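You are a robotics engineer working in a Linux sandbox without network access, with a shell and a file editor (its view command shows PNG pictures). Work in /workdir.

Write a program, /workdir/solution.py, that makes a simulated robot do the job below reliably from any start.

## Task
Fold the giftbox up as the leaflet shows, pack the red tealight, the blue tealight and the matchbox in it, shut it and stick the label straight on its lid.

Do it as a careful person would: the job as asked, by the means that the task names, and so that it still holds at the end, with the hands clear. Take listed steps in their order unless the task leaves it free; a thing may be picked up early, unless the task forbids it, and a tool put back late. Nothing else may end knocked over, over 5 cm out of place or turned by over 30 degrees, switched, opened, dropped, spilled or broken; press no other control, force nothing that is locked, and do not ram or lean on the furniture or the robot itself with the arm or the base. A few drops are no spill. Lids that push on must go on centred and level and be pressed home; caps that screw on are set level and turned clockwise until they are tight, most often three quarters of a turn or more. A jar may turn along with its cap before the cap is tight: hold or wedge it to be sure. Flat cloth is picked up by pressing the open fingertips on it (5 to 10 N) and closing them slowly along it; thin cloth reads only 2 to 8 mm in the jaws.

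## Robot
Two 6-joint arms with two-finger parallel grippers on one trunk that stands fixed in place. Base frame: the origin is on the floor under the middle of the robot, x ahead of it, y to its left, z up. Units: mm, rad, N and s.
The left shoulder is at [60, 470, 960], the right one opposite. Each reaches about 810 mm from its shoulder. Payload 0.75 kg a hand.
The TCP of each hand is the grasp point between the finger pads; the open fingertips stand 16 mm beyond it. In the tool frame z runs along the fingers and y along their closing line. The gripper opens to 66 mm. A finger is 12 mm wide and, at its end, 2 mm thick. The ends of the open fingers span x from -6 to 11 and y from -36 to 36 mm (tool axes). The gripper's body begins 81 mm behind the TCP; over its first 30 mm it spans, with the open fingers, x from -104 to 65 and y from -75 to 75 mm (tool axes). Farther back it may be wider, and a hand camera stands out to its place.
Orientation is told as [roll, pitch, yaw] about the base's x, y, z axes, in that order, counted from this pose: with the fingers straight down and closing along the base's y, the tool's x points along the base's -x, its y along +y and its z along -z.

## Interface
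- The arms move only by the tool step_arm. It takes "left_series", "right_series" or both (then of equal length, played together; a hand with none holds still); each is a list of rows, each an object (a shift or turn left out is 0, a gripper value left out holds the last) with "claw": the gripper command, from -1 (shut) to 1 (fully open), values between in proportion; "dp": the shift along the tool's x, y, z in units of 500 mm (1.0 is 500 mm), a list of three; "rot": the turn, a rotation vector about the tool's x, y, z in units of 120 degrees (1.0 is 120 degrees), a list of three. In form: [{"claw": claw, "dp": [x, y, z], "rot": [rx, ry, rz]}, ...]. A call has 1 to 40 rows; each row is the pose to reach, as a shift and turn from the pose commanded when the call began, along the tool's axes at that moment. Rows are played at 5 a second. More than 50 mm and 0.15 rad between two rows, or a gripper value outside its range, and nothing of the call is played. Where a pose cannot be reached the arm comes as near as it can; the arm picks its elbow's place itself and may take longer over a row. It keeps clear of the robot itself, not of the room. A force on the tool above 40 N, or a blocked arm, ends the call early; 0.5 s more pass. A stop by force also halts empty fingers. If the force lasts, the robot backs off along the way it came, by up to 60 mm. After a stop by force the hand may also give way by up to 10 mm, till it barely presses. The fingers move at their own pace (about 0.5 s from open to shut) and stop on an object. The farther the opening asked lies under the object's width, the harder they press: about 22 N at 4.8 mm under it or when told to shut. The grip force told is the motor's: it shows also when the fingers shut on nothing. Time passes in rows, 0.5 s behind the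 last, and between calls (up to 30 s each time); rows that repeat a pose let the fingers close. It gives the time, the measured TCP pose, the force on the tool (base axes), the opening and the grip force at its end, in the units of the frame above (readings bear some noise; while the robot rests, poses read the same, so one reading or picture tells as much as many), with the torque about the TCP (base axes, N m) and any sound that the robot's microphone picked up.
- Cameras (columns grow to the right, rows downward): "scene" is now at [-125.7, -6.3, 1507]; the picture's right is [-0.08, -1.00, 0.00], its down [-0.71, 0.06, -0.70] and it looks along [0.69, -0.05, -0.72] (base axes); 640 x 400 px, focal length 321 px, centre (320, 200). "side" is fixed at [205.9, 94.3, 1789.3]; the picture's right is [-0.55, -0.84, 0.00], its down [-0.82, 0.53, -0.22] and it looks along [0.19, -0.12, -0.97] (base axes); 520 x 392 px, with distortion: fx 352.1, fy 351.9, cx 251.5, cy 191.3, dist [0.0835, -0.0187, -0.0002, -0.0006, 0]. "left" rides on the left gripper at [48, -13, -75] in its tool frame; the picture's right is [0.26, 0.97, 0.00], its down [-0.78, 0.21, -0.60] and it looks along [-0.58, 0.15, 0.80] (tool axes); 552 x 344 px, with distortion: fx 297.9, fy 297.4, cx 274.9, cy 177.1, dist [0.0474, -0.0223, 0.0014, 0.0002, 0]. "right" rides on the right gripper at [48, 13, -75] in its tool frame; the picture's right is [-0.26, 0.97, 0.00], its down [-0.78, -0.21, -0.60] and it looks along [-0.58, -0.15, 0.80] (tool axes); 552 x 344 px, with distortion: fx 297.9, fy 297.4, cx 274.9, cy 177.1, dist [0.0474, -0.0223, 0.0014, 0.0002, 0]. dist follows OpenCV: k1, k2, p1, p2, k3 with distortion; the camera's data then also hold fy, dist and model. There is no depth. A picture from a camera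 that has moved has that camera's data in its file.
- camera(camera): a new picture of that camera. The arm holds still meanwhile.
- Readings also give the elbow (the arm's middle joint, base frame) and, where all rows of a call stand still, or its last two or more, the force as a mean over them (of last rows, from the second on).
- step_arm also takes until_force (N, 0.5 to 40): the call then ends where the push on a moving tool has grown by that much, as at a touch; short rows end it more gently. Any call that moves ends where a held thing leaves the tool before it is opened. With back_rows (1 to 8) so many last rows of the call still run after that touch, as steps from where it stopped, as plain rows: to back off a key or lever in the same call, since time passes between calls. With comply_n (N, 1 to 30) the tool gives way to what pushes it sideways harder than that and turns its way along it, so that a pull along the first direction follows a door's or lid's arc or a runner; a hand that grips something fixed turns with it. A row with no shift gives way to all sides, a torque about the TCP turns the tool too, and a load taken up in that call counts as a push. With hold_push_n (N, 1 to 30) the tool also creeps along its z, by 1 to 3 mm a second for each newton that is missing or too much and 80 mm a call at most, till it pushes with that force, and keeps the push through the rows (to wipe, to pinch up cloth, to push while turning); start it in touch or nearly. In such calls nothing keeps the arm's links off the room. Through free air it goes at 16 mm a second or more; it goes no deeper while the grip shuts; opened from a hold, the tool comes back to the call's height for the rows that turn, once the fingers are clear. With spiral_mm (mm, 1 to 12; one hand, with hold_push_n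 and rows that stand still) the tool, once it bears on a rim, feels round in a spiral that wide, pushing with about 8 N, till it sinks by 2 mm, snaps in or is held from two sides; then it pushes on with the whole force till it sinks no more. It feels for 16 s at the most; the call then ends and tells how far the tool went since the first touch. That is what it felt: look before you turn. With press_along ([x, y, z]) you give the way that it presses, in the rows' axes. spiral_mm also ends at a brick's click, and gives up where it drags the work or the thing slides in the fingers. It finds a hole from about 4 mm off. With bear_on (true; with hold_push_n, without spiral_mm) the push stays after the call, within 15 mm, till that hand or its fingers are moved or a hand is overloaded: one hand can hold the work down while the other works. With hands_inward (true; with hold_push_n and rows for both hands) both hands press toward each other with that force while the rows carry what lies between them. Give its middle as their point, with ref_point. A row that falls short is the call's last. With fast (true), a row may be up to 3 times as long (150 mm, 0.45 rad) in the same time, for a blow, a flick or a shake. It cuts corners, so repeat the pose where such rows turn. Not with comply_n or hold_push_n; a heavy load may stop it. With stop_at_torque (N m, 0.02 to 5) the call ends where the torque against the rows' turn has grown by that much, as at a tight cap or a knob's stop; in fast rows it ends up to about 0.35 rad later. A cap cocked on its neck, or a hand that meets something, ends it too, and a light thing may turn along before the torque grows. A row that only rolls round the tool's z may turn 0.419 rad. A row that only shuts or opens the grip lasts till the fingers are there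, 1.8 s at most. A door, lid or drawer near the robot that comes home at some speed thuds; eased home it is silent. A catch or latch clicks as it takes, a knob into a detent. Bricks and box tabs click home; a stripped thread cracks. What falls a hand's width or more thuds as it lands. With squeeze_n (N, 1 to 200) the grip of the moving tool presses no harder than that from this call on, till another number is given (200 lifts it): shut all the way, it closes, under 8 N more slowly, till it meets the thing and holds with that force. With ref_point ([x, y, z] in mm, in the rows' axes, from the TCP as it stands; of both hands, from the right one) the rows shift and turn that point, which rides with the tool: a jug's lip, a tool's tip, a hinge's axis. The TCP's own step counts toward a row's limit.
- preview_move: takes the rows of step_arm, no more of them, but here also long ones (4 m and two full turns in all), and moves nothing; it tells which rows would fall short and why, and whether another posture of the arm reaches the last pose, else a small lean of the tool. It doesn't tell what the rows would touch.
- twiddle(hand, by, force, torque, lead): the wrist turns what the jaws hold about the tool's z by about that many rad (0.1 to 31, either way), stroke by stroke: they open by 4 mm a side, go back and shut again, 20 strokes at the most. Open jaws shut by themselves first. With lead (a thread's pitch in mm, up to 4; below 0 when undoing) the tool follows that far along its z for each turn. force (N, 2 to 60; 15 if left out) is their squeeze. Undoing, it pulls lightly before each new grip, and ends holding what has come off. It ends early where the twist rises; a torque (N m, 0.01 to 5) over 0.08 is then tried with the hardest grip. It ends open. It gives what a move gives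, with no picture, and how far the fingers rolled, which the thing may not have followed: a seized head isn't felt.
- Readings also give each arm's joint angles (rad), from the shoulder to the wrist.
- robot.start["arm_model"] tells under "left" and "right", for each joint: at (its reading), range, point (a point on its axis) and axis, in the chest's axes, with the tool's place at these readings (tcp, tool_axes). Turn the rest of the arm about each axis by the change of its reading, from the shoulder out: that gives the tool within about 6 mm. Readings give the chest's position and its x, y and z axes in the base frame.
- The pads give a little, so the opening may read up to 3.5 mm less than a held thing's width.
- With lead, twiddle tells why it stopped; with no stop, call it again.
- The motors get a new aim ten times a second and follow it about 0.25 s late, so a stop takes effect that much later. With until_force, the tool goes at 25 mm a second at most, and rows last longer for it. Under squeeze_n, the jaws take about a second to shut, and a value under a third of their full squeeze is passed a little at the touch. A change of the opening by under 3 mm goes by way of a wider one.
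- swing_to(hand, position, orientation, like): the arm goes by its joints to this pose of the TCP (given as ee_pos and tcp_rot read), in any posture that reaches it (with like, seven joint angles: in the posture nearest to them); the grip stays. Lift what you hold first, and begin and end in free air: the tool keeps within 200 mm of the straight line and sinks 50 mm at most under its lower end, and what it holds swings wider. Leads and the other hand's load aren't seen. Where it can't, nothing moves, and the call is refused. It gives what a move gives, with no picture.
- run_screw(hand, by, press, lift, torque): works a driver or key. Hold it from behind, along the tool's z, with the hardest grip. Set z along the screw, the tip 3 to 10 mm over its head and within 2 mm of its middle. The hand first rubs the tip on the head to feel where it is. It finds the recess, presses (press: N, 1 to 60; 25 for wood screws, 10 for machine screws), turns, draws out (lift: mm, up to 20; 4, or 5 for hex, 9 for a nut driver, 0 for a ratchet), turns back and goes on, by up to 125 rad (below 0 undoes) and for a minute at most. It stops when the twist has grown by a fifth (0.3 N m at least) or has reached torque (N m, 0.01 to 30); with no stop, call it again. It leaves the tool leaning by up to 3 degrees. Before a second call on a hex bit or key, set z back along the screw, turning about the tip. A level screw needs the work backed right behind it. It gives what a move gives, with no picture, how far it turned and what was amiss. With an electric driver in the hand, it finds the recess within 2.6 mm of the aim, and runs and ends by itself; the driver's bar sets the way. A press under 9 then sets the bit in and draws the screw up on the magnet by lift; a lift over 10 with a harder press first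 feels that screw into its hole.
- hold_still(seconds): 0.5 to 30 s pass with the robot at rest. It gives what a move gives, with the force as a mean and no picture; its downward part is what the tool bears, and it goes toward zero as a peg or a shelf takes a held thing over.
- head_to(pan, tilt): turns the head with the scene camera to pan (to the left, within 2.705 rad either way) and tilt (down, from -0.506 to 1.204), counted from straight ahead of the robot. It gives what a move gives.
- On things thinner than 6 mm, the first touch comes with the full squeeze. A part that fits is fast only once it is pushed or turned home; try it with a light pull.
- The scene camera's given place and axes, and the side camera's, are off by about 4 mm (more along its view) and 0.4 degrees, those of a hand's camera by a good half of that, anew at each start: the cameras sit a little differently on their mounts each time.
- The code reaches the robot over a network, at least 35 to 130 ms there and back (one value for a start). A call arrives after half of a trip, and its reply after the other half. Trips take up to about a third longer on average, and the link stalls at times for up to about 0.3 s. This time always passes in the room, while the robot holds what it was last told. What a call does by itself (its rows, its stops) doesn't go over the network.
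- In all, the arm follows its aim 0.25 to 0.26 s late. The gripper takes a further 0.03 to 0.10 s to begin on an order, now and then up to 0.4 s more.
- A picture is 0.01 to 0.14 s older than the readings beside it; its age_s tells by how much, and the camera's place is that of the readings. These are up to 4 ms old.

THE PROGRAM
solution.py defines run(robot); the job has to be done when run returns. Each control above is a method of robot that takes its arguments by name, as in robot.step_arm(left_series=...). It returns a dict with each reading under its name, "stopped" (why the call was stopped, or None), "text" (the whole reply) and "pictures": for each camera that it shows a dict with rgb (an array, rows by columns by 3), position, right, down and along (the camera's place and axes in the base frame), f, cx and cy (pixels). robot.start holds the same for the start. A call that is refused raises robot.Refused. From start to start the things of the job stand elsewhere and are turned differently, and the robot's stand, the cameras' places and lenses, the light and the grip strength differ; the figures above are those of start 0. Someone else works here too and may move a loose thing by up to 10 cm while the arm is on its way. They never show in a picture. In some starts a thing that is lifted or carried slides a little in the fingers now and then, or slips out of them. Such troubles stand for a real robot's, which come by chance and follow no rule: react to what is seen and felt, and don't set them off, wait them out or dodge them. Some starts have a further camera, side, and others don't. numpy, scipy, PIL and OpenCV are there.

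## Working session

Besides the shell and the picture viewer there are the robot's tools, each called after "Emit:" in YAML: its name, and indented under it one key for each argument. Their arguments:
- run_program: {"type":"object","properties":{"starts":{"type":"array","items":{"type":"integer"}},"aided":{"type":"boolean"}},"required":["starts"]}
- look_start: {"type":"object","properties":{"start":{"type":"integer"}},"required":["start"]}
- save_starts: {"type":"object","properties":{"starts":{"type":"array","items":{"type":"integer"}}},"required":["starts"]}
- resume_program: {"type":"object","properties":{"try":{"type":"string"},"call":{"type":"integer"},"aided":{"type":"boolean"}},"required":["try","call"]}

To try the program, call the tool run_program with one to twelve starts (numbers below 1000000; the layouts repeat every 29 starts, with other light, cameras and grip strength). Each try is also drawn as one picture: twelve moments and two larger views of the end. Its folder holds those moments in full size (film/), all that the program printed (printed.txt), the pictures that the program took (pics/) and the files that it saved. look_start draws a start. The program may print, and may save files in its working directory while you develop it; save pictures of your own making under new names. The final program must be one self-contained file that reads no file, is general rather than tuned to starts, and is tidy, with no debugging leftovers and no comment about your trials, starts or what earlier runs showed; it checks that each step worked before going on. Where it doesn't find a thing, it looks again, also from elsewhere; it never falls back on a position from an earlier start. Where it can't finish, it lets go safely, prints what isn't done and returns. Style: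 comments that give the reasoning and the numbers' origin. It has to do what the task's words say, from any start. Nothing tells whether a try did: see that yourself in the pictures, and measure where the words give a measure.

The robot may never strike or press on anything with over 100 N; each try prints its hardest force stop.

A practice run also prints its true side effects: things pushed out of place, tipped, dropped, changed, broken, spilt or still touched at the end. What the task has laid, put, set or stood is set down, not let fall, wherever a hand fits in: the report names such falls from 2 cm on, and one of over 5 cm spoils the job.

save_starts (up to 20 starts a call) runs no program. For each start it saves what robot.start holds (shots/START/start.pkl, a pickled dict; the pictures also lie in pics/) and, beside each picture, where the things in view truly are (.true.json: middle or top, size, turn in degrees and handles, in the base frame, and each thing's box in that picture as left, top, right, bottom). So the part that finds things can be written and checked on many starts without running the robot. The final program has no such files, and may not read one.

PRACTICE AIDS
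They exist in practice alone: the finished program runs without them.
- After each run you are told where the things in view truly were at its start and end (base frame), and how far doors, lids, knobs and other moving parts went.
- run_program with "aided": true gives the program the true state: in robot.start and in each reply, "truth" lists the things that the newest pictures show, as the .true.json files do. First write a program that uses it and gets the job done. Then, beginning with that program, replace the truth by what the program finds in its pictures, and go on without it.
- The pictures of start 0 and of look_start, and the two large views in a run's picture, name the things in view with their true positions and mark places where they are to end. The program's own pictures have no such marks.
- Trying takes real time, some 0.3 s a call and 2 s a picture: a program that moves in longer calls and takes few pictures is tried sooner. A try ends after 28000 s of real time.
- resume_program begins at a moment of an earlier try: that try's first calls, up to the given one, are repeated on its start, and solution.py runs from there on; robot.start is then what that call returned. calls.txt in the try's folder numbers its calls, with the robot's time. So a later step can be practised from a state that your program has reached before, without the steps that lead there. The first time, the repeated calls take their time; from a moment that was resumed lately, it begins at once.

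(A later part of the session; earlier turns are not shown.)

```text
truly, at the start (base frame, mm): giftbox middle [339.0, -50.0, 749.0], turned -90.0 degrees; red tealight middle [480.0, 318.0, 759.0], turned -103.0 degrees; giftbox inside top [343.0, -50.0, 750.0], turned -90.0 degrees; blue tealight middle [582.0, 265.0, 758.0], turned 132.0 degrees; matchbox middle [331.0, 300.0, 756.0], turned -30.0 degrees; label middle [393.0, -355.0, 823.0], turned -90.0 degrees; giftbox right outer wall middle [339.0, -189.0, 749.0], turned to 0.0 degrees (shut 90.0, open 0.0); giftbox right front ear middle [271.0, -183.0, 749.0], turned to -0.0 degrees (shut 90.0, open 0.0); giftbox right wall top middle [339.0, -215.0, 749.0], turned to -0.0 degrees (shut 90.0, open 0.0); giftbox right back ear middle [407.0, -183.0, 749.0], turned to 0.0 degrees (shut 90.0, open 0.0); giftbox front wall middle [270.0, -50.0, 749.0], turned to 0.0 degrees (shut 90.0, open 0.0); giftbox right inner wall middle [339.0, -240.0, 749.0], turned to -0.0 degrees (shut 90.0, open 0.0); giftbox back wall middle [409.0, -50.0, 749.0], turned to -0.0 degrees (shut 90.0, open 0.0); green project board middle [404.0, -50.0, 744.0], turned -90.0 degrees; giftbox left inner wall middle [339.0, 140.0, 749.0], turned to -0.0 degrees (shut 90.0, open 0.0); giftbox right lid wing middle [478.0, -174.0, 749.0], turned to 0.0 degrees (shut 90.0, open 0.0)
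truly, at the end (base frame, mm): giftbox middle [383.0, 29.0, 749.0], turned -90.0 degrees; red tealight middle [385.0, 85.0, 761.0], turned -132.0 degrees; giftbox inside top [387.0, 29.0, 750.0], turned -90.0 degrees; blue tealight middle [384.0, -26.0, 761.0], turned 89.0 degrees; matchbox middle [385.0, 31.0, 758.0], turned 179.0 degrees; label middle [384.0, 11.0, 795.0], turned -88.0 degrees; label feeder middle [446.0, -354.0, 785.0], turned -90.0 degrees; giftbox left wall top middle [382.0, 143.0, 796.0], turned to 92.5 degrees (shut 90.0, open 0.0); giftbox left front ear middle [353.0, 143.0, 773.0], turned to 89.3 degrees (shut 90.0, open 0.0); giftbox left outer wall middle [382.0, 145.0, 773.0], turned to 89.4 degrees (shut 90.0, open 0.0); giftbox left inner wall middle [382.0, 140.0, 773.0], turned to 86.6 degrees (shut 90.0, open 0.0); giftbox left lid wing middle [381.0, 134.0, 777.0], turned to 97.5 degrees (shut 90.0, open 0.0); giftbox left back ear middle [408.0, 143.0, 770.0], turned to 89.4 degrees (shut 90.0, open 0.0); giftbox right wall top middle [383.0, -85.0, 796.0], turned to 91.3 degrees (shut 90.0, open 0.0); giftbox right front ear middle [354.0, -85.0, 773.0], turned to 89.3 degrees (shut 90.0, open 0.0); giftbox right outer wall middle [383.0, -87.0, 773.0], turned to 89.4 degrees (shut 90.0, open 0.0)
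truly, parts that move: giftbox right outer wall turns from 90 (shut) to 0 (open) degrees: 0 at the start, 0 to 90.5 on the way, 89.4 at the end; giftbox right front ear turns from 90 (shut) to 0 (open) degrees: -0 at the start, -27.7 to 148.2 on the way, 89.3 at the end; giftbox right wall top turns from 90 (shut) to 0 (open) degrees: -0 at the start, -0.7 to 96.7 on the way, 91.3 at the end; giftbox right back ear turns from 90 (shut) to 0 (open) degrees: 0 at the start, -26.6 to 143.8 on the way, 89.4 at the end; giftbox front wall turns from 90 (shut) to 0 (open) degrees: 0 at the start, 0 to 149.7 on the way, 83.5 at the end; giftbox right inner wall turns from 90 (shut) to 0 (open) degrees: -0 at the start, -0 to 105 on the way, 87.8 at the end; giftbox back wall turns from 90 (shut) to 0 (open) degrees: -0 at the start, -0 to 92.3 on the way, 91.1 at the end; giftbox left inner wall turns from 90 (shut) to 0 (open) degrees: -0 at the start, -0 to 109.6 on the way, 86.6 at the end
The giftbox is folded, packed, shut and labelled.

start 2912: the program ran to its end; ended at 1426 s after 697 calls; force stops 0; side effects: none; picture: runs/102_start2912/film.png
truly, at the start (base frame, mm): giftbox middle [390.0, 16.0, 749.0], turned -90.0 degrees; red tealight middle [286.0, 314.0, 759.0], turned 52.0 degrees; giftbox inside top [394.0, 16.0, 750.0], turned -90.0 degrees; blue tealight middle [598.0, 226.0, 759.0], turned -91.0 degrees; matchbox middle [449.0, 393.0, 756.0], turned -60.0 degrees; label middle [444.0, -289.0, 823.0], turned -90.0 degrees; giftbox left inner wall middle [390.0, 207.0, 749.0], turned to -0.0 degrees (shut 90.0, open 0.0); giftbox left wall top middle [390.0, 182.0, 749.0], turned to -0.0 degrees (shut 90.0, open 0.0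); giftbox left outer wall middle [390.0, 156.0, 749.0], turned to 0.0 degrees (shut 90.0, open 0.0); giftbox right front ear middle [323.0, -117.0, 749.0], turned to -0.0 degrees (shut 90.0, open 0.0); giftbox front wall middle [321.0, 16.0, 749.0], turned to 0.0 degrees (shut 90.0, open 0.0); giftbox left back ear middle [458.0, 149.0, 749.0], turned to 0.0 degrees (shut 90.0, open 0.0); giftbox left front ear middle [323.0, 149.0, 749.0], turned to -0.0 degrees (shut 90.0, open 0.0); giftbox right outer wall middle [390.0, -123.0, 749.0], turned to 0.0 degrees (shut 90.0, open 0.0); giftbox right wall top middle [390.0, -149.0, 749.0], turned to -0.0 degrees (shut 90.0, open 0.0); giftbox left lid wing middle [530.0, 141.0, 749.0], turned to 0.0 degrees (shut 90.0, open 0.0)
truly, at the end (base frame, mm): giftbox middle [381.0, 76.0, 749.0], turned -89.0 degrees; red tealight middle [383.0, 132.0, 761.0], turned -73.0 degrees; giftbox inside top [385.0, 76.0, 750.0], turned -89.0 degrees; blue tealight middle [385.0, 19.0, 761.0], turned -124.0 degrees; matchbox middle [382.0, 78.0, 758.0], turned -177.0 degrees; label middle [381.0, 60.0, 795.0], turned -87.0 degrees; giftbox left wall top middle [379.0, 190.0, 796.0], turned to 90.1 degrees (shut 90.0, open 0.0); giftbox left front ear middle [350.0, 190.0, 773.0], turned to 89.3 degrees (shut 90.0, open 0.0); giftbox left outer wall middle [379.0, 192.0, 773.0], turned to 89.4 degrees (shut 90.0, open 0.0); giftbox left inner wall middle [379.0, 187.0, 773.0], turned to 89.1 degrees (shut 90.0, open 0.0); giftbox left lid wing middle [379.0, 181.0, 777.0], turned to 99.9 degrees (shut 90.0, open 0.0); label feeder middle [498.0, -288.0, 785.0], turned -90.0 degrees; giftbox left back ear middle [405.0, 190.0,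 770.0], turned to 89.4 degrees (shut 90.0, open 0.0); giftbox lid middle [381.0, 76.0, 794.0], turned to 91.3 degrees (shut 90.0, open 0.0); giftbox front wall middle [332.0, 76.0, 772.0], turned to 82.8 degrees (shut 90.0, open 0.0); giftbox tuck flap middle [337.0, 75.0, 771.0], turned to 87.9 degrees (shut 90.0, open 0.0)
truly, parts that move: giftbox left inner wall turns from 90 (shut) to 0 (open) degrees: -0 at the start, -0 to 108 on the way, 89.1 at the end; giftbox left wall top turns from 90 (shut) to 0 (open) degrees: -0 at the start, -0 to 98.5 on the way, 90.1 at the end; giftbox left outer wall turns from 90 (shut) to 0 (open) degrees: 0 at the start, 0 to 90.5 on the way, 89.4 at the end; giftbox right front ear turns from 90 (shut) to 0 (open) degrees: -0 at the start, -28 to 149 on the way, 89.3 at the end; giftbox front wall turns from 90 (shut) to 0 (open) degrees: 0 at the start, -0.1 to 149.9 on the way, 82.8 at the end; giftbox left back ear turns from 90 (shut) to 0 (open) degrees: 0 at the start, -27.6 to 145.7 on the way, 89.4 at the end; giftbox left front ear turns from 90 (shut) to 0 (open) degrees: -0 at the start, -28 to 150.3 on the way, 89.3 at the end; giftbox right outer wall turns from 90 (shut) to 0 (open) degrees: 0 at the start, -0.2 to 90.5 on the way, 89.4 at the end
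The giftbox is folded, packed, shut and labelled.

start 2914: the program ran to its end; ended at 1360 s after 626 calls; force stops 0; side effects: none; picture: runs/102_start2914/film.png
truly, at the start (base frame, mm): giftbox middle [287.0, 65.0, 749.0], turned -105.0 degrees; red tealight middle [536.0, 338.0, 757.0], turned -25.0 degrees; giftbox inside top [291.0, 64.0, 750.0], turned -105.0 degrees; blue tealight middle [445.0, 347.0, 759.0], turned -152.0 degrees; matchbox middle [358.0, 328.0, 756.0], turned 118.0 degrees; label middle [343.0, -305.0, 823.0], turned -90.0 degrees; green project board middle [354.0, 0.0, 744.0], turned -90.0 degrees; giftbox back wall middle [354.0, 47.0, 749.0], turned to -0.0 degrees (shut 90.0, open 0.0); giftbox right back ear middle [319.0, -81.0, 749.0], turned to 0.0 degrees (shut 90.0, open 0.0); giftbox lid middle [420.0, 30.0, 749.0], turned to -0.0 degrees (shut 90.0, open 0.0); giftbox right lid wing middle [390.0, -91.0, 749.0], turned to 0.0 degrees (shut 90.0, open 0.0); giftbox right outer wall middle [252.0, -70.0, 749.0], turned to 0.0 degrees (shut 90.0, open 0.0); giftbox right wall top middle [245.0, -95.0, 749.0], turned to -0.0 degrees (shut 90.0, open 0.0); giftbox tuck flap middle [484.0, 14.0, 749.0], turned to -0.0 degrees (shut 90.0, open 0.0); giftbox right inner wall middle [239.0, -119.0, 749.0], turned to -0.0 degrees (shut 90.0, open 0.0); giftbox front wall middle [220.0, 82.0, 749.0], turned to 0.0 degrees (shut 90.0, open 0.0)
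truly, at the end (base frame, mm): giftbox middle [383.0, 72.0, 749.0], turned -88.0 degrees; red tealight middle [382.0, 129.0, 761.0], turned -53.0 degrees; giftbox inside top [387.0, 72.0, 750.0], turned -88.0 degrees; blue tealight middle [385.0, 18.0, 761.0], turned 148.0 degrees; matchbox middle [385.0, 75.0, 758.0], turned 180.0 degrees; label middle [385.0, 55.0, 795.0], turned -86.0 degrees; label feeder middle [397.0, -304.0, 785.0], turned -90.0 degrees; giftbox left wall top middle [378.0, 186.0, 796.0], turned to 89.9 degrees (shut 90.0, open 0.0); giftbox left front ear middle [349.0, 184.0, 773.0], turned to 89.3 degrees (shut 90.0, open 0.0); giftbox left outer wall middle [378.0, 188.0, 773.0], turned to 89.4 degrees (shut 90.0, open 0.0); giftbox left inner wall middle [378.0, 183.0, 773.0], turned to 89.2 degrees (shut 90.0, open 0.0); giftbox left lid wing middle [377.0, 177.0, 777.0], turned to 98.4 degrees (shut 90.0, open 0.0); giftbox left back ear middle [404.0, 186.0, 770.0], turned to 89.4 degrees (shut 90.0, open 0.0); giftbox lid middle [382.0, 72.0, 794.0], turned to 91.1 degrees (shut 90.0, open 0.0); giftbox front wall middle [334.0, 70.0, 772.0], turned to 83.4 degrees (shut 90.0, open 0.0); giftbox tuck flap middle [338.0, 70.0, 771.0], turned to 88.3 degrees (shut 90.0, open 0.0)
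truly, parts that move: giftbox back wall turns from 90 (shut) to 0 (open) degrees: -0 at the start, -0.2 to 92.1 on the way, 91.6 at the end; giftbox right back ear turns from 90 (shut) to 0 (open) degrees: 0 at the start, -26 to 144 on the way, 89.4 at the end; giftbox lid turns from 90 (shut) to 0 (open) degrees: -0 at the start, -2.1 to 91.1 on the way, 91.1 at the end; giftbox right lid wing turns from 90 (shut) to 0 (open) degrees: 0 at the start, 0 to 166.2 on the way, 99 at the end; giftbox right outer wall turns from 90 (shut) to 0 (open) degrees: 0 at the start, -0.1 to 90.5 on the way, 89.4 at the end; giftbox right wall top turns from 90 (shut) to 0 (open) degrees: -0 at the start, -0.7 to 98.1 on the way, 93.4 at the end; giftbox tuck flap turns from 90 (shut) to 0 (open) degrees: -0 at the start, -1.2 to 115.8 on the way, 88.3 at the end; giftbox right inner wall turns from 90 (shut) to 0 (open) degrees: -0 at the start, -0 to 103.3 on the way, 85.7 at the end
The giftbox is folded, packed, shut and labelled.

start 2916: the program ran to its end; ended at 1372 s after 622 calls; force stops 0; side effects: none; picture: runs/102_start2916/film.png
truly, at the start (base frame, mm): giftbox middle [320.0, -92.0, 749.0], turned -102.0 degrees; red tealight middle [361.0, 321.0, 759.0], turned 112.0 degrees; giftbox inside top [324.0, -93.0, 750.0], turned -102.0 degrees; blue tealight middle [534.0, 323.0, 759.0], turned 129.0 degrees; matchbox middle [505.0, 139.0, 756.0], turned 100.0 degrees; label middle [393.0, -355.0, 823.0], turned -90.0 degrees; giftbox left inner wall middle [359.0, 94.0, 749.0], turned to -0.0 degrees (shut 90.0, open 0.0); giftbox left wall top middle [354.0, 70.0, 749.0], turned to -0.0 degrees (shut 90.0, open 0.0); giftbox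 left outer wall middle [349.0, 45.0, 749.0], turned to 0.0 degrees (shut 90.0, open 0.0); giftbox left back ear middle [413.0, 24.0, 749.0], turned to 0.0 degrees (shut 90.0, open 0.0); giftbox left front ear middle [281.0, 52.0, 749.0], turned to -0.0 degrees (shut 90.0, open 0.0); giftbox left lid wing middle [482.0, 1.0, 749.0], turned to 0.0 degrees (shut 90.0, open 0.0); green project board middle [404.0, -50.0, 744.0], turned -90.0 degrees; giftbox front wall middle [252.0, -78.0, 749.0], turned to 0.0 degrees (shut 90.0, open 0.0); giftbox right front ear middle [227.0, -208.0, 749.0], turned to -0.0 degrees (shut 90.0, open 0.0); giftbox back wall middle [388.0, -106.0, 749.0], turned to -0.0 degrees (shut 90.0, open 0.0)
truly, at the end (base frame, mm): giftbox middle [377.0, 28.0, 749.0], turned -87.0 degrees; red tealight middle [377.0, 86.0, 761.0], turned 39.0 degrees; giftbox inside top [381.0, 28.0, 750.0], turned -87.0 degrees; blue tealight middle [378.0, -26.0, 761.0], turned 102.0 degrees; matchbox middle [380.0, 31.0, 758.0], turned 1.0 degrees; label middle [378.0, 8.0, 795.0], turned -86.0 degrees; label feeder middle [447.0, -353.0, 785.0], turned -90.0 degrees; giftbox left wall top middle [372.0, 142.0, 796.0], turned to 89.5 degrees (shut 90.0, open 0.0); giftbox left front ear middle [342.0, 140.0, 773.0], turned to 89.3 degrees (shut 90.0, open 0.0); giftbox left outer wall middle [372.0, 144.0, 773.0], turned to 89.4 degrees (shut 90.0, open 0.0); giftbox left inner wall middle [372.0, 139.0, 773.0], turned to 89.6 degrees (shut 90.0, open 0.0); giftbox left lid wing middle [371.0, 133.0, 777.0], turned to 100.8 degrees (shut 90.0, open 0.0); giftbox left back ear middle [398.0, 143.0, 770.0], turned to 89.4 degrees (shut 90.0, open 0.0);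 giftbox right wall top middle [382.0, -85.0, 796.0], turned to 87.6 degrees (shut 90.0, open 0.0); giftbox right front ear middle [353.0, -87.0, 773.0], turned to 89.4 degrees (shut 90.0, open 0.0); giftbox right outer wall middle [382.0, -88.0, 773.0], turned to 89.4 degrees (shut 90.0, open 0.0)
truly, parts that move: giftbox left inner wall turns from 90 (shut) to 0 (open) degrees: -0 at the start, -0 to 109.8 on the way, 89.6 at the end; giftbox left wall top turns from 90 (shut) to 0 (open) degrees: -0 at the start, -0 to 90.6 on the way, 89.5 at the end; giftbox left outer wall turns from 90 (shut) to 0 (open) degrees: 0 at the start, 0 to 90.5 on the way, 89.4 at the end; giftbox left back ear turns from 90 (shut) to 0 (open) degrees: 0 at the start, -24.7 to 143.2 on the way, 89.4 at the end; giftbox left front ear turns from 90 (shut) to 0 (open) degrees: -0 at the start, -36.6 to 148.1 on the way, 89.3 at the end; giftbox left lid wing turns from 90 (shut) to 0 (open) degrees: 0 at the start, 0 to 171.7 on the way, 100.8 at the end; giftbox front wall turns from 90 (shut) to 0 (open) degrees: 0 at the start, 0 to 151.6 on the way, 82.5 at the end; giftbox right front ear turns from 90 (shut) to 0 (open) degrees: -0 at the start, -36.6 to 150.2 on the way, 89.4 at the end
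The giftbox is folded, packed, shut and labelled.

start 2906: the program ran to its end; ended at 1361 s after 644 calls; force stops 0; side effects: none; picture: runs/102_start2906/film.png
truly, at the start (base frame, mm): giftbox middle [289.0, 0.0, 749.0], turned -90.0 degrees; red tealight middle [374.0, 352.0, 759.0], turned 93.0 degrees; giftbox inside top [293.0, 0.0, 750.0], turned -90.0 degrees; blue tealight middle [518.0, 350.0, 759.0], turned -97.0 degrees; matchbox middle [477.0, 219.0, 756.0], turned 118.0 degrees; label middle [343.0, -305.0, 823.0], turned -90.0 degrees; giftbox left inner wall middle [289.0, 190.0, 749.0], turned to -0.0 degrees (shut 90.0, open 0.0); giftbox left wall top middle [289.0, 165.0, 749.0], turned to -0.0 degrees (shut 90.0, open 0.0); giftbox left back ear middle [357.0, 133.0, 749.0], turned to 0.0 degrees (shut 90.0, open 0.0); giftbox left outer wall middle [289.0, 139.0, 749.0], turned to 0.0 degrees (shut 90.0, open 0.0); giftbox left lid wing middle [428.0, 124.0, 749.0], turned to 0.0 degrees (shut 90.0, open 0.0); giftbox front wall middle [220.0, 0.0, 749.0], turned to 0.0 degrees (shut 90.0, open 0.0); giftbox left front ear middle [221.0, 133.0, 749.0], turned to -0.0 degrees (shut 90.0, open 0.0); giftbox right outer wall middle [289.0, -139.0, 749.0], turned to 0.0 degrees (shut 90.0, open 0.0); giftbox back wall middle [359.0, 0.0, 749.0], turned to -0.0 degrees (shut 90.0, open 0.0); green project board middle [354.0, 0.0, 744.0], turned -90.0 degrees
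truly, at the end (base frame, mm): giftbox middle [380.0, 77.0, 749.0], turned -87.0 degrees; red tealight middle [382.0, 135.0, 761.0], turned 34.0 degrees; giftbox inside top [384.0, 77.0, 750.0], turned -87.0 degrees; blue tealight middle [383.0, 22.0, 761.0], turned -125.0 degrees; matchbox middle [386.0, 81.0, 758.0], turned 1.0 degrees; label middle [382.0, 57.0, 795.0], turned -86.0 degrees; label feeder middle [397.0, -304.0, 785.0], turned -90.0 degrees; giftbox left wall top middle [374.0, 191.0, 796.0], turned to 89.0 degrees (shut 90.0, open 0.0); giftbox left front ear middle [345.0, 189.0, 773.0], turned to 89.3 degrees (shut 90.0, open 0.0); giftbox left outer wall middle [374.0, 193.0, 773.0], turned to 89.4 degrees (shut 90.0, open 0.0); giftbox left inner wall middle [374.0, 188.0, 773.0], turned to 90.1 degrees (shut 90.0, open 0.0); giftbox left lid wing middle [374.0, 181.0, 777.0], turned to 100.4 degrees (shut 90.0, open 0.0); giftbox left back ear middle [400.0, 192.0, 770.0], turned to 89.4 degrees (shut 90.0, open 0.0); giftbox lid middle [380.0, 77.0, 794.0], turned to 91.4 degrees (shut 90.0, open 0.0); giftbox front wall middle [331.0, 75.0, 772.0], turned to 82.5 degrees (shut 90.0, open 0.0); giftbox tuck flap middle [335.0, 75.0, 771.0], turned to 87.9 degrees (shut 90.0, open 0.0)
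truly, parts that move: giftbox left inner wall turns from 90 (shut) to 0 (open) degrees: -0 at the start, -0 to 107.5 on the way, 90.1 at the end; giftbox left wall top turns from 90 (shut) to 0 (open) degrees: -0 at the start, -0 to 96.7 on the way, 89 at the end; giftbox left back ear turns from 90 (shut) to 0 (open) degrees: 0 at the start, -33.1 to 146.2 on the way, 89.4 at the end; giftbox left outer wall turns from 90 (shut) to 0 (open) degrees: 0 at the start, 0 to 90.5 on the way, 89.4 at the end; giftbox left lid wing turns from 90 (shut) to 0 (open) degrees: 0 at the start, -0.2 to 172 on the way, 100.4 at the end; giftbox front wall turns from 90 (shut) to 0 (open) degrees: 0 at the start, 0 to 151 on the way, 82.5 at the end; giftbox left front ear turns from 90 (shut) to 0 (open) degrees: -0 at the start, -34.1 to 151.3 on the way, 89.3 at the end; giftbox right outer wall turns from 90 (shut) to 0 (open) degrees: 0 at the start, -0.1 to 90.5 on the way, 89.4 at the end
The giftbox is folded, packed, shut and labelled.

start 2924: the program ran to its end; ended at 1359 s after 616 calls; force stops 0; side effects: none; picture: runs/102_start2924/film.png
truly, at the start (base frame, mm): giftbox middle [392.0, -21.0, 749.0], turned -90.0 degrees; red tealight middle [567.0, 389.0, 759.0], turned 119.0 degrees; giftbox inside top [396.0, -21.0, 750.0], turned -90.0 degrees; blue tealight middle [563.0, 262.0, 759.0], turned 56.0 degrees; matchbox middle [350.0, 247.0, 756.0], turned 88.0 degrees; label middle [487.0, -288.0, 823.0], turned -90.0 degrees; giftbox left inner wall middle [394.0, 169.0, 749.0], turned to -0.0 degrees (shut 90.0, open 0.0); giftbox left wall top middle [393.0, 144.0, 749.0], turned to -0.0 degrees (shut 90.0, open 0.0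); giftbox front wall middle [323.0, -21.0, 749.0], turned to 0.0 degrees (shut 90.0, open 0.0); giftbox left outer wall middle [393.0, 118.0, 749.0], turned to 0.0 degrees (shut 90.0, open 0.0); giftbox left front ear middle [325.0, 112.0, 749.0], turned to -0.0 degrees (shut 90.0, open 0.0); giftbox right front ear middle [324.0, -154.0, 749.0], turned to 0.0 degrees (shut 90.0, open 0.0); giftbox right outer wall middle [392.0, -161.0, 749.0], turned to 0.0 degrees (shut 90.0, open 0.0); giftbox left back ear middle [461.0, 111.0, 749.0], turned to 0.0 degrees (shut 90.0, open 0.0); giftbox right wall top middle [391.0, -187.0, 749.0], turned to -0.0 degrees (shut 90.0, open 0.0); giftbox right inner wall middle [391.0, -212.0, 749.0], turned to -0.0 degrees (shut 90.0, open 0.0)
truly, at the end (base frame, mm): giftbox middle [414.0, 85.0, 749.0], turned -87.0 degrees; red tealight middle [414.0, 143.0, 761.0], turned 78.0 degrees; giftbox inside top [418.0, 86.0, 750.0], turned -87.0 degrees; blue tealight middle [416.0, 29.0, 761.0], turned 13.0 degrees; matchbox middle [416.0, 87.0, 758.0], turned -177.0 degrees; label middle [416.0, 64.0, 795.0], turned -84.0 degrees; giftbox left wall top middle [407.0, 199.0, 796.0], turned to 91.6 degrees (shut 90.0, open 0.0); giftbox left front ear middle [379.0, 197.0, 772.0], turned to 89.3 degrees (shut 90.0, open 0.0); giftbox left outer wall middle [407.0, 201.0, 773.0], turned to 89.4 degrees (shut 90.0, open 0.0); giftbox left inner wall middle [407.0, 196.0, 773.0], turned to 87.5 degrees (shut 90.0, open 0.0); giftbox left lid wing middle [407.0, 190.0, 777.0], turned to 100.5 degrees (shut 90.0, open 0.0); giftbox left back ear middle [433.0, 200.0, 770.0], turned to 89.4 degrees (shut 90.0, open 0.0); label feeder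 middle [540.0, -287.0, 785.0], turned -90.0 degrees; giftbox lid middle [414.0, 85.0, 794.0], turned to 91.1 degrees (shut 90.0, open 0.0); giftbox front wall middle [366.0, 83.0, 772.0], turned to 85.8 degrees (shut 90.0, open 0.0); giftbox tuck flap middle [369.0, 83.0, 771.0], turned to 88.2 degrees (shut 90.0, open 0.0)
truly, parts that move: giftbox left inner wall turns from 90 (shut) to 0 (open) degrees: -0 at the start, -0 to 101 on the way, 87.5 at the end; giftbox left wall top turns from 90 (shut) to 0 (open) degrees: -0 at the start, -0 to 96.1 on the way, 91.6 at the end; giftbox front wall turns from 90 (shut) to 0 (open) degrees: 0 at the start, -0.2 to 147.3 on the way, 85.8 at the end; giftbox left outer wall turns from 90 (shut) to 0 (open) degrees: 0 at the start, 0 to 90.5 on the way, 89.4 at the end; giftbox left front ear turns from 90 (shut) to 0 (open) degrees: -0 at the start, -23.6 to 148.1 on the way, 89.3 at the end; giftbox right front ear turns from 90 (shut) to 0 (open) degrees: 0 at the start, -23.6 to 145.5 on the way, 89.3 at the end; giftbox right outer wall turns from 90 (shut) to 0 (open) degrees: 0 at the start, -0.3 to 90.5 on the way, 89.4 at the end; giftbox left back ear turns from 90 (shut) to 0 (open) degrees: 0 at the start, -26.7 to 143.7 on the way, 89.4 at the end
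The giftbox is folded, packed, shut and labelled.
```

```bash
cd /workdir; cmp solution.py final_a.py && echo same; ls runs/102_start2909 runs/102_start2909/film; python3 - <<'E'
import cv2,glob
im=cv2.imread('/workdir/runs/102_start2909/film.png'); print(im.shape)
for f in sorted(glob.glob('/workdir/runs/102_start2909/film/*'))[-3:]: print(f, cv2.imread(f).shape if f.endswith(('png','jpg')) else '')
E
```

```text
same
runs/102_start2909:
calls.txt
film
film.png
pics
printed.txt
solution.py

runs/102_start2909/film:
00_0s.png
01_65s.png
02_135s.png
03_205s.png
04_402s.png
05_583s.png
06_709s.png
07_904s.png
08_1050s.png
09_1164s.png
10_1274s.png
11_1351s.png
(1000, 1280, 3)
/workdir/runs/102_start2909/film/09_1164s.png (400, 640, 3)
/workdir/runs/102_start2909/film/10_1274s.png (400, 640, 3)
/workdir/runs/102_start2909/film/11_1351s.png (400, 640, 3)
```

View /workdir/runs/102_start2909/film.png

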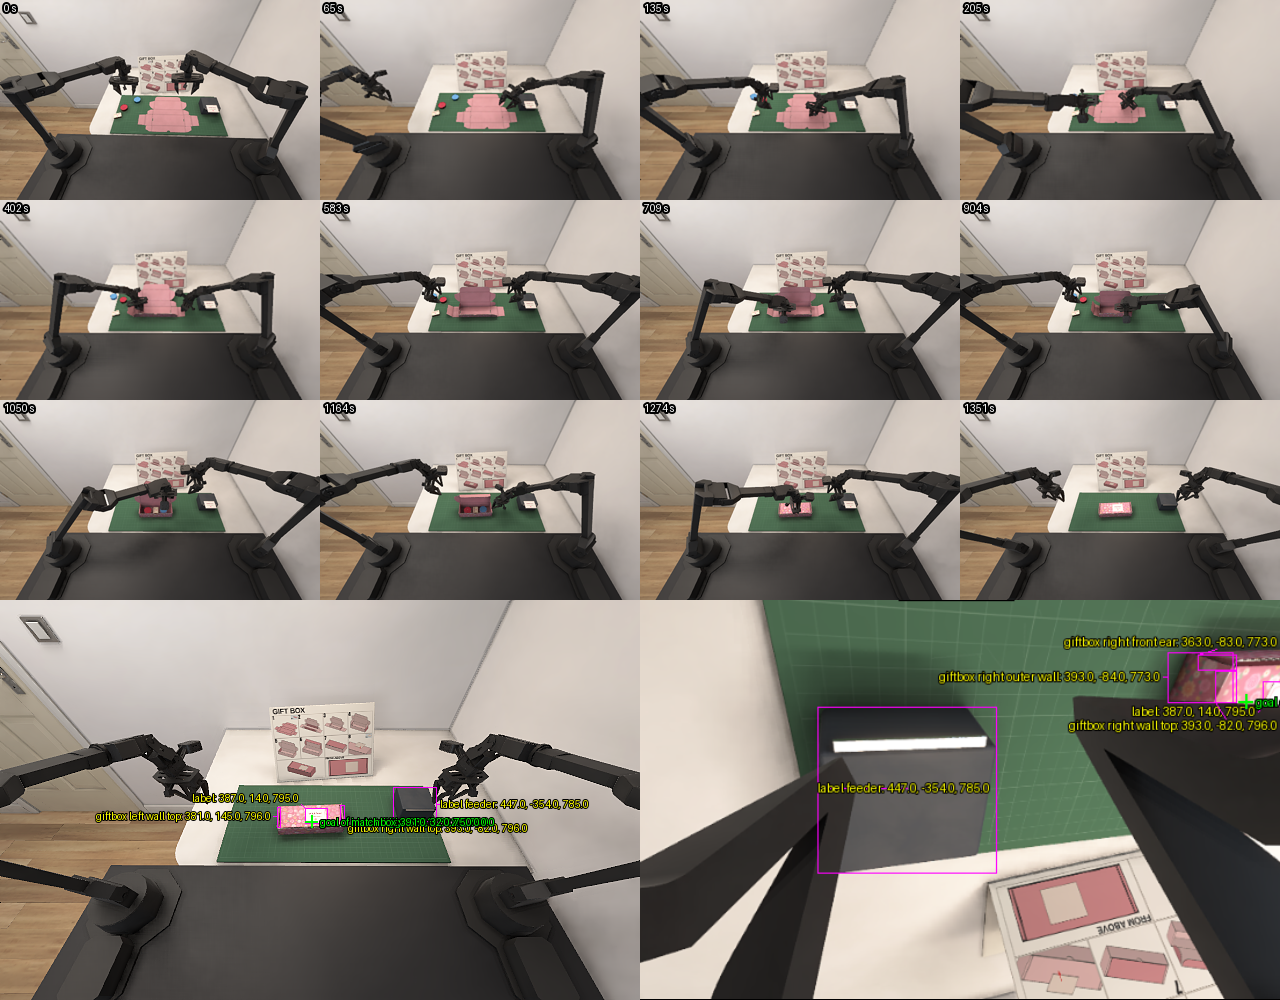

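```bash
cd /workdir; cmp solution.py final_a.py && echo same; wc -l solution.py; python3 -m py_compile solution.py && echo ok; grep -nE "open\(|truth|pickle|np\.load|imread|imwrite|start[0-9]|trial|batch" solution.py | head -20; sed -n 1,80p solution.py
```

```text
same
2326 solution.py
ok
"""Folds the giftbox, packs two tealights and a matchbox in it, shuts it and labels its lid.

The box is kept as a model: its place and the angle of every crease. Pictures are compared with
that model by their edges. On the flat blank this calibrates both arms, whose readings are off by
some degrees; later it shows whether a fold has stayed, and a fold that has not is made again.
All moves are planned as true poses, to which the arms' sag, friction and give are added.

Order of work, as in the leaflet: long walls, ears, side walls, then the things, wings, tuck, lid
and label. Units are mm, N and s; angles are in rad, except for creases and leans (degrees).
"""

import contextlib
import re

import cv2
import numpy as np
from scipy import ndimage
from scipy.spatial import ConvexHull
from scipy.spatial.transform import Rotation

DEG = np.pi / 180
LEFT, RIGHT = "left", "right"
HANDS = (LEFT, RIGHT)


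# ---------------------------------------------------------------- rigid motions

def turn(v):
    """Rotation matrix of a rotation vector."""
    return cv2.Rodrigues(np.asarray(v, float))[0]


def turn_of(R):
    """Rotation vector of a rotation matrix."""
    return Rotation.from_matrix(R).as_rotvec()


def rx(a):
    c, s = np.cos(a), np.sin(a)
    return np.array([[1, 0, 0], [0, c, -s], [0, s, c]])


def ry(a):
    c, s = np.cos(a), np.sin(a)
    return np.array([[c, 0, s], [0, 1, 0], [-s, 0, c]])


def rz(a):
    c, s = np.cos(a), np.sin(a)
    return np.array([[c, -s, 0], [s, c, 0], [0, 0, 1]])


def frame(R=None, p=(0, 0, 0)):
    """4 x 4 pose from axes and origin."""
    T = np.eye(4)
    if R is not None:
        T[:3, :3] = R
    T[:3, 3] = p
    return T


def inverse(T):
    return frame(T[:3, :3].T, -T[:3, :3].T @ T[:3, 3])


def apply(T, points):
    return np.asarray(points, float) @ T[:3, :3].T + T[:3, 3]


def shifted(T, d):
    return frame(T[:3, :3], T[:3, 3] + d)


def heading(T):
    """Where a frame's x axis points, seen from above."""
    return np.arctan2(T[1, 0], T[0, 0])


def wrapped(angle):
    return (angle + np.pi) % (2 * np.pi) - np.pi
```

Emit:
run_program:
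  starts: [2902,2903,2904,2907,2908,2911,2913,2915,2917,2918,2921,2922]
  aided: false

```text
start 2902: the program ran to its end; ended at 1545 s after 714 calls; force stops 0; side effects: none; picture: runs/103_start2902/film.png
truly, at the start (base frame, mm): giftbox middle [333.0, -27.0, 749.0], turned -90.0 degrees; red tealight middle [400.0, 288.0, 759.0], turned -120.0 degrees; giftbox inside top [337.0, -27.0, 750.0], turned -90.0 degrees; blue tealight middle [547.0, 230.0, 759.0], turned 167.0 degrees; matchbox middle [420.0, 198.0, 756.0], turned -56.0 degrees; label middle [386.0, -332.0, 823.0], turned -90.0 degrees; giftbox right outer wall middle [333.0, -167.0, 749.0], turned to 0.0 degrees (shut 90.0, open 0.0); giftbox back wall middle [402.0, -27.0, 749.0], turned to -0.0 degrees (shut 90.0, open 0.0); giftbox right back ear middle [400.0, -160.0, 749.0], turned to 0.0 degrees (shut 90.0, open 0.0); green project board middle [398.0, -27.0, 744.0], turned -90.0 degrees; giftbox front wall middle [263.0, -27.0, 749.0], turned to 0.0 degrees (shut 90.0, open 0.0); giftbox right wall top middle [333.0, -193.0, 749.0], turned to -0.0 degrees (shut 90.0, open 0.0); giftbox right front ear middle [265.0, -160.0, 749.0], turned to -0.0 degrees (shut 90.0, open 0.0); giftbox right inner wall middle [332.0, -218.0, 749.0], turned to -0.0 degrees (shut 90.0, open 0.0); giftbox lid middle [471.0, -28.0, 749.0], turned to -0.0 degrees (shut 90.0, open 0.0); giftbox right lid wing middle [472.0, -152.0, 749.0], turned to 0.0 degrees (shut 90.0, open 0.0)
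truly, at the end (base frame, mm): giftbox middle [278.0, 65.0, 749.0], turned -96.0 degrees; red tealight middle [300.0, 122.0, 761.0], turned 153.0 degrees; giftbox inside top [282.0, 65.0, 750.0], turned -96.0 degrees; blue tealight middle [287.0, 8.0, 761.0], turned 120.0 degrees; matchbox middle [295.0, 71.0, 758.0], turned 169.0 degrees; label middle [388.0, -331.0, 823.0], turned -90.0 degrees; label feeder middle [440.0, -331.0, 785.0], turned -90.0 degrees; giftbox left lid wing middle [292.0, 170.0, 821.0], turned to 96.8 degrees (shut 90.0, open 0.0); giftbox left wall top middle [291.0, 178.0, 796.0], turned to 89.3 degrees (shut 90.0, open 0.0); giftbox left outer wall middle [291.0, 180.0, 773.0], turned to 89.4 degrees (shut 90.0, open 0.0); giftbox left back ear middle [317.0, 175.0, 770.0], turned to 89.4 degrees (shut 90.0, open 0.0); giftbox left inner wall middle [291.0, 175.0, 773.0], turned to 89.9 degrees (shut 90.0, open 0.0); giftbox left front ear middle [265.0, 181.0, 771.0], turned to 89.4 degrees (shut 90.0, open 0.0); giftbox tuck flap middle [247.0, 68.0, 856.0], turned to 75.8 degrees (shut 90.0, open 0.0); giftbox lid middle [294.0, 63.0, 830.0], turned to 38.1 degrees (shut 90.0, open 0.0); giftbox back wall middle [323.0, 60.0, 773.0], turned to 91.6 degrees (shut 90.0, open 0.0)
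truly, parts that move: giftbox right outer wall turns from 90 (shut) to 0 (open) degrees: 0 at the start, -0.5 to 90.6 on the way, 89.4 at the end; giftbox back wall turns from 90 (shut) to 0 (open) degrees: -0 at the start, -0.1 to 152.2 on the way, 91.6 at the end; giftbox right back ear turns from 90 (shut) to 0 (open) degrees: 0 at the start, -27.6 to 144.5 on the way, 91.1 at the end; giftbox front wall turns from 90 (shut) to 0 (open) degrees: 0 at the start, -0.2 to 149.4 on the way, 90.4 at the end; giftbox right wall top turns from 90 (shut) to 0 (open) degrees: -0 at the start, -0.6 to 92.9 on the way, 91.1 at the end; giftbox right front ear turns from 90 (shut) to 0 (open) degrees: -0 at the start, -27.7 to 147.5 on the way, 89.4 at the end; giftbox right inner wall turns from 90 (shut) to 0 (open) degrees: -0 at the start, -0 to 107.6 on the way, 88 at the end; giftbox lid turns from 90 (shut) to 0 (open) degrees: -0 at the start, -2.5 to 72.7 on the way, 38.1 at the end
Not done: shutting the box, labelling (the lid does not stay shut)

start 2903: the program ran to its end; ended at 1350 s after 624 calls; force stops 0; side effects: none; picture: runs/103_start2903/film.png
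truly, at the start (base frame, mm): giftbox middle [334.0, -14.0, 749.0], turned -90.0 degrees; red tealight middle [433.0, 294.0, 759.0], turned 1.0 degrees; giftbox inside top [338.0, -14.0, 750.0], turned -90.0 degrees; blue tealight middle [519.0, 302.0, 759.0], turned -27.0 degrees; matchbox middle [436.0, 209.0, 756.0], turned -111.0 degrees; label middle [387.0, -319.0, 823.0], turned -90.0 degrees; giftbox right front ear middle [266.0, -147.0, 749.0], turned to -0.0 degrees (shut 90.0, open 0.0); giftbox front wall middle [265.0, -14.0, 749.0], turned to 0.0 degrees (shut 90.0, open 0.0); giftbox left inner wall middle [334.0, 176.0, 749.0], turned to -0.0 degrees (shut 90.0, open 0.0); giftbox right outer wall middle [334.0, -154.0, 749.0], turned to 0.0 degrees (shut 90.0, open 0.0); giftbox right wall top middle [334.0, -179.0, 749.0], turned to -0.0 degrees (shut 90.0, open 0.0); giftbox left wall top middle [334.0, 151.0, 749.0], turned to -0.0 degrees (shut 90.0, open 0.0); giftbox left back ear middle [402.0, 119.0, 749.0], turned to 0.0 degrees (shut 90.0, open 0.0); giftbox right inner wall middle [333.0, -205.0, 749.0], turned to -0.0 degrees (shut 90.0, open 0.0); giftbox right back ear middle [401.0, -147.0, 749.0], turned to 0.0 degrees (shut 90.0, open 0.0); giftbox back wall middle [403.0, -14.0, 749.0], turned to -0.0 degrees (shut 90.0, open 0.0)
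truly, at the end (base frame, mm): giftbox middle [398.0, 74.0, 749.0], turned -89.0 degrees; red tealight middle [399.0, 132.0, 761.0], turned -87.0 degrees; giftbox inside top [402.0, 74.0, 750.0], turned -89.0 degrees; blue tealight middle [400.0, 17.0, 761.0], turned -42.0 degrees; matchbox middle [404.0, 74.0, 758.0], turned -178.0 degrees; label middle [400.0, 56.0, 795.0], turned -87.0 degrees; label feeder middle [441.0, -318.0, 785.0], turned -90.0 degrees; giftbox left wall top middle [396.0, 187.0, 796.0], turned to 91.2 degrees (shut 90.0, open 0.0); giftbox left front ear middle [369.0, 187.0, 771.0], turned to 89.4 degrees (shut 90.0, open 0.0); giftbox left outer wall middle [396.0, 190.0, 773.0], turned to 89.4 degrees (shut 90.0, open 0.0); giftbox left inner wall middle [396.0, 185.0, 773.0], turned to 87.9 degrees (shut 90.0, open 0.0); giftbox left lid wing middle [395.0, 178.0, 777.0], turned to 100.4 degrees (shut 90.0, open 0.0); giftbox left back ear middle [422.0, 188.0, 770.0], turned to 89.4 degrees (shut 90.0, open 0.0); giftbox lid middle [398.0, 74.0, 794.0], turned to 91.1 degrees (shut 90.0, open 0.0); giftbox front wall middle [352.0, 73.0, 772.0], turned to 88.8 degrees (shut 90.0, open 0.0); giftbox tuck flap middle [354.0, 73.0, 771.0], turned to 88.4 degrees (shut 90.0, open 0.0)
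truly, parts that move: giftbox right front ear turns from 90 (shut) to 0 (open) degrees: -0 at the start, -27.8 to 145.4 on the way, 89.4 at the end; giftbox front wall turns from 90 (shut) to 0 (open) degrees: 0 at the start, 0 to 148.9 on the way, 88.8 at the end; giftbox left inner wall turns from 90 (shut) to 0 (open) degrees: -0 at the start, -0 to 107.6 on the way, 87.9 at the end; giftbox right outer wall turns from 90 (shut) to 0 (open) degrees: 0 at the start, 0 to 90.5 on the way, 89.4 at the end; giftbox right wall top turns from 90 (shut) to 0 (open) degrees: -0 at the start, -0.7 to 99.3 on the way, 91.4 at the end; giftbox left wall top turns from 90 (shut) to 0 (open) degrees: -0 at the start, -0 to 97 on the way, 91.2 at the end; giftbox left back ear turns from 90 (shut) to 0 (open) degrees: 0 at the start, -39.6 to 145.7 on the way, 89.4 at the end; giftbox right inner wall turns from 90 (shut) to 0 (open) degrees: -0 at the start, -0 to 105.6 on the way, 87.8 at the end
The giftbox is folded, packed, shut and labelled.

start 2904: the program ran to its end; ended at 1384 s after 596 calls; force stops 0; side effects: none; picture: runs/103_start2904/film.png
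truly, at the start (base frame, mm): giftbox middle [339.0, -50.0, 749.0], turned -90.0 degrees; red tealight middle [524.0, 319.0, 759.0], turned 113.0 degrees; giftbox inside top [343.0, -50.0, 750.0], turned -90.0 degrees; blue tealight middle [434.0, 207.0, 759.0], turned -144.0 degrees; matchbox middle [553.0, 144.0, 756.0], turned -83.0 degrees; label middle [393.0, -355.0, 823.0], turned -90.0 degrees; giftbox left inner wall middle [339.0, 140.0, 749.0], turned to -0.0 degrees (shut 90.0, open 0.0); giftbox left wall top middle [339.0, 115.0, 749.0], turned to -0.0 degrees (shut 90.0, open 0.0); giftbox left outer wall middle [339.0, 89.0, 749.0], turned to 0.0 degrees (shut 90.0, open 0.0); giftbox left front ear middle [271.0, 83.0, 749.0], turned to -0.0 degrees (shut 90.0, open 0.0); giftbox left back ear middle [407.0, 83.0, 749.0], turned to 0.0 degrees (shut 90.0, open 0.0); giftbox right outer wall middle [339.0, -189.0, 749.0], turned to 0.0 degrees (shut 90.0, open 0.0); giftbox right front ear middle [271.0, -183.0, 749.0], turned to -0.0 degrees (shut 90.0, open 0.0); giftbox right wall top middle [339.0, -215.0, 749.0], turned to -0.0 degrees (shut 90.0, open 0.0); giftbox front wall middle [270.0, -50.0, 749.0], turned to 0.0 degrees (shut 90.0, open 0.0); giftbox right back ear middle [407.0, -183.0, 749.0], turned to 0.0 degrees (shut 90.0, open 0.0)
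truly, at the end (base frame, mm): giftbox middle [399.0, 26.0, 749.0], turned -88.0 degrees; red tealight middle [400.0, 82.0, 761.0], turned 85.0 degrees; giftbox inside top [403.0, 26.0, 750.0], turned -88.0 degrees; blue tealight middle [402.0, -29.0, 761.0], turned 110.0 degrees; matchbox middle [405.0, 33.0, 758.0], turned -1.0 degrees; label middle [401.0, 9.0, 795.0], turned -86.0 degrees; label feeder middle [447.0, -354.0, 785.0], turned -90.0 degrees; giftbox left wall top middle [395.0, 140.0, 796.0], turned to 90.7 degrees (shut 90.0, open 0.0); giftbox left front ear middle [366.0, 139.0, 773.0], turned to 89.3 degrees (shut 90.0, open 0.0); giftbox left outer wall middle [395.0, 142.0, 773.0], turned to 89.4 degrees (shut 90.0, open 0.0); giftbox left inner wall middle [395.0, 137.0, 773.0], turned to 88.5 degrees (shut 90.0, open 0.0); giftbox left lid wing middle [394.0, 131.0, 777.0], turned to 99.9 degrees (shut 90.0, open 0.0); giftbox left back ear middle [421.0, 141.0, 770.0], turned to 89.4 degrees (shut 90.0, open 0.0); giftbox right wall top middle [403.0, -87.0, 796.0], turned to 90.8 degrees (shut 90.0, open 0.0); giftbox right front ear middle [374.0, -88.0, 773.0], turned to 89.3 degrees (shut 90.0, open 0.0); giftbox right outer wall middle [403.0, -90.0, 773.0], turned to 89.4 degrees (shut 90.0, open 0.0)
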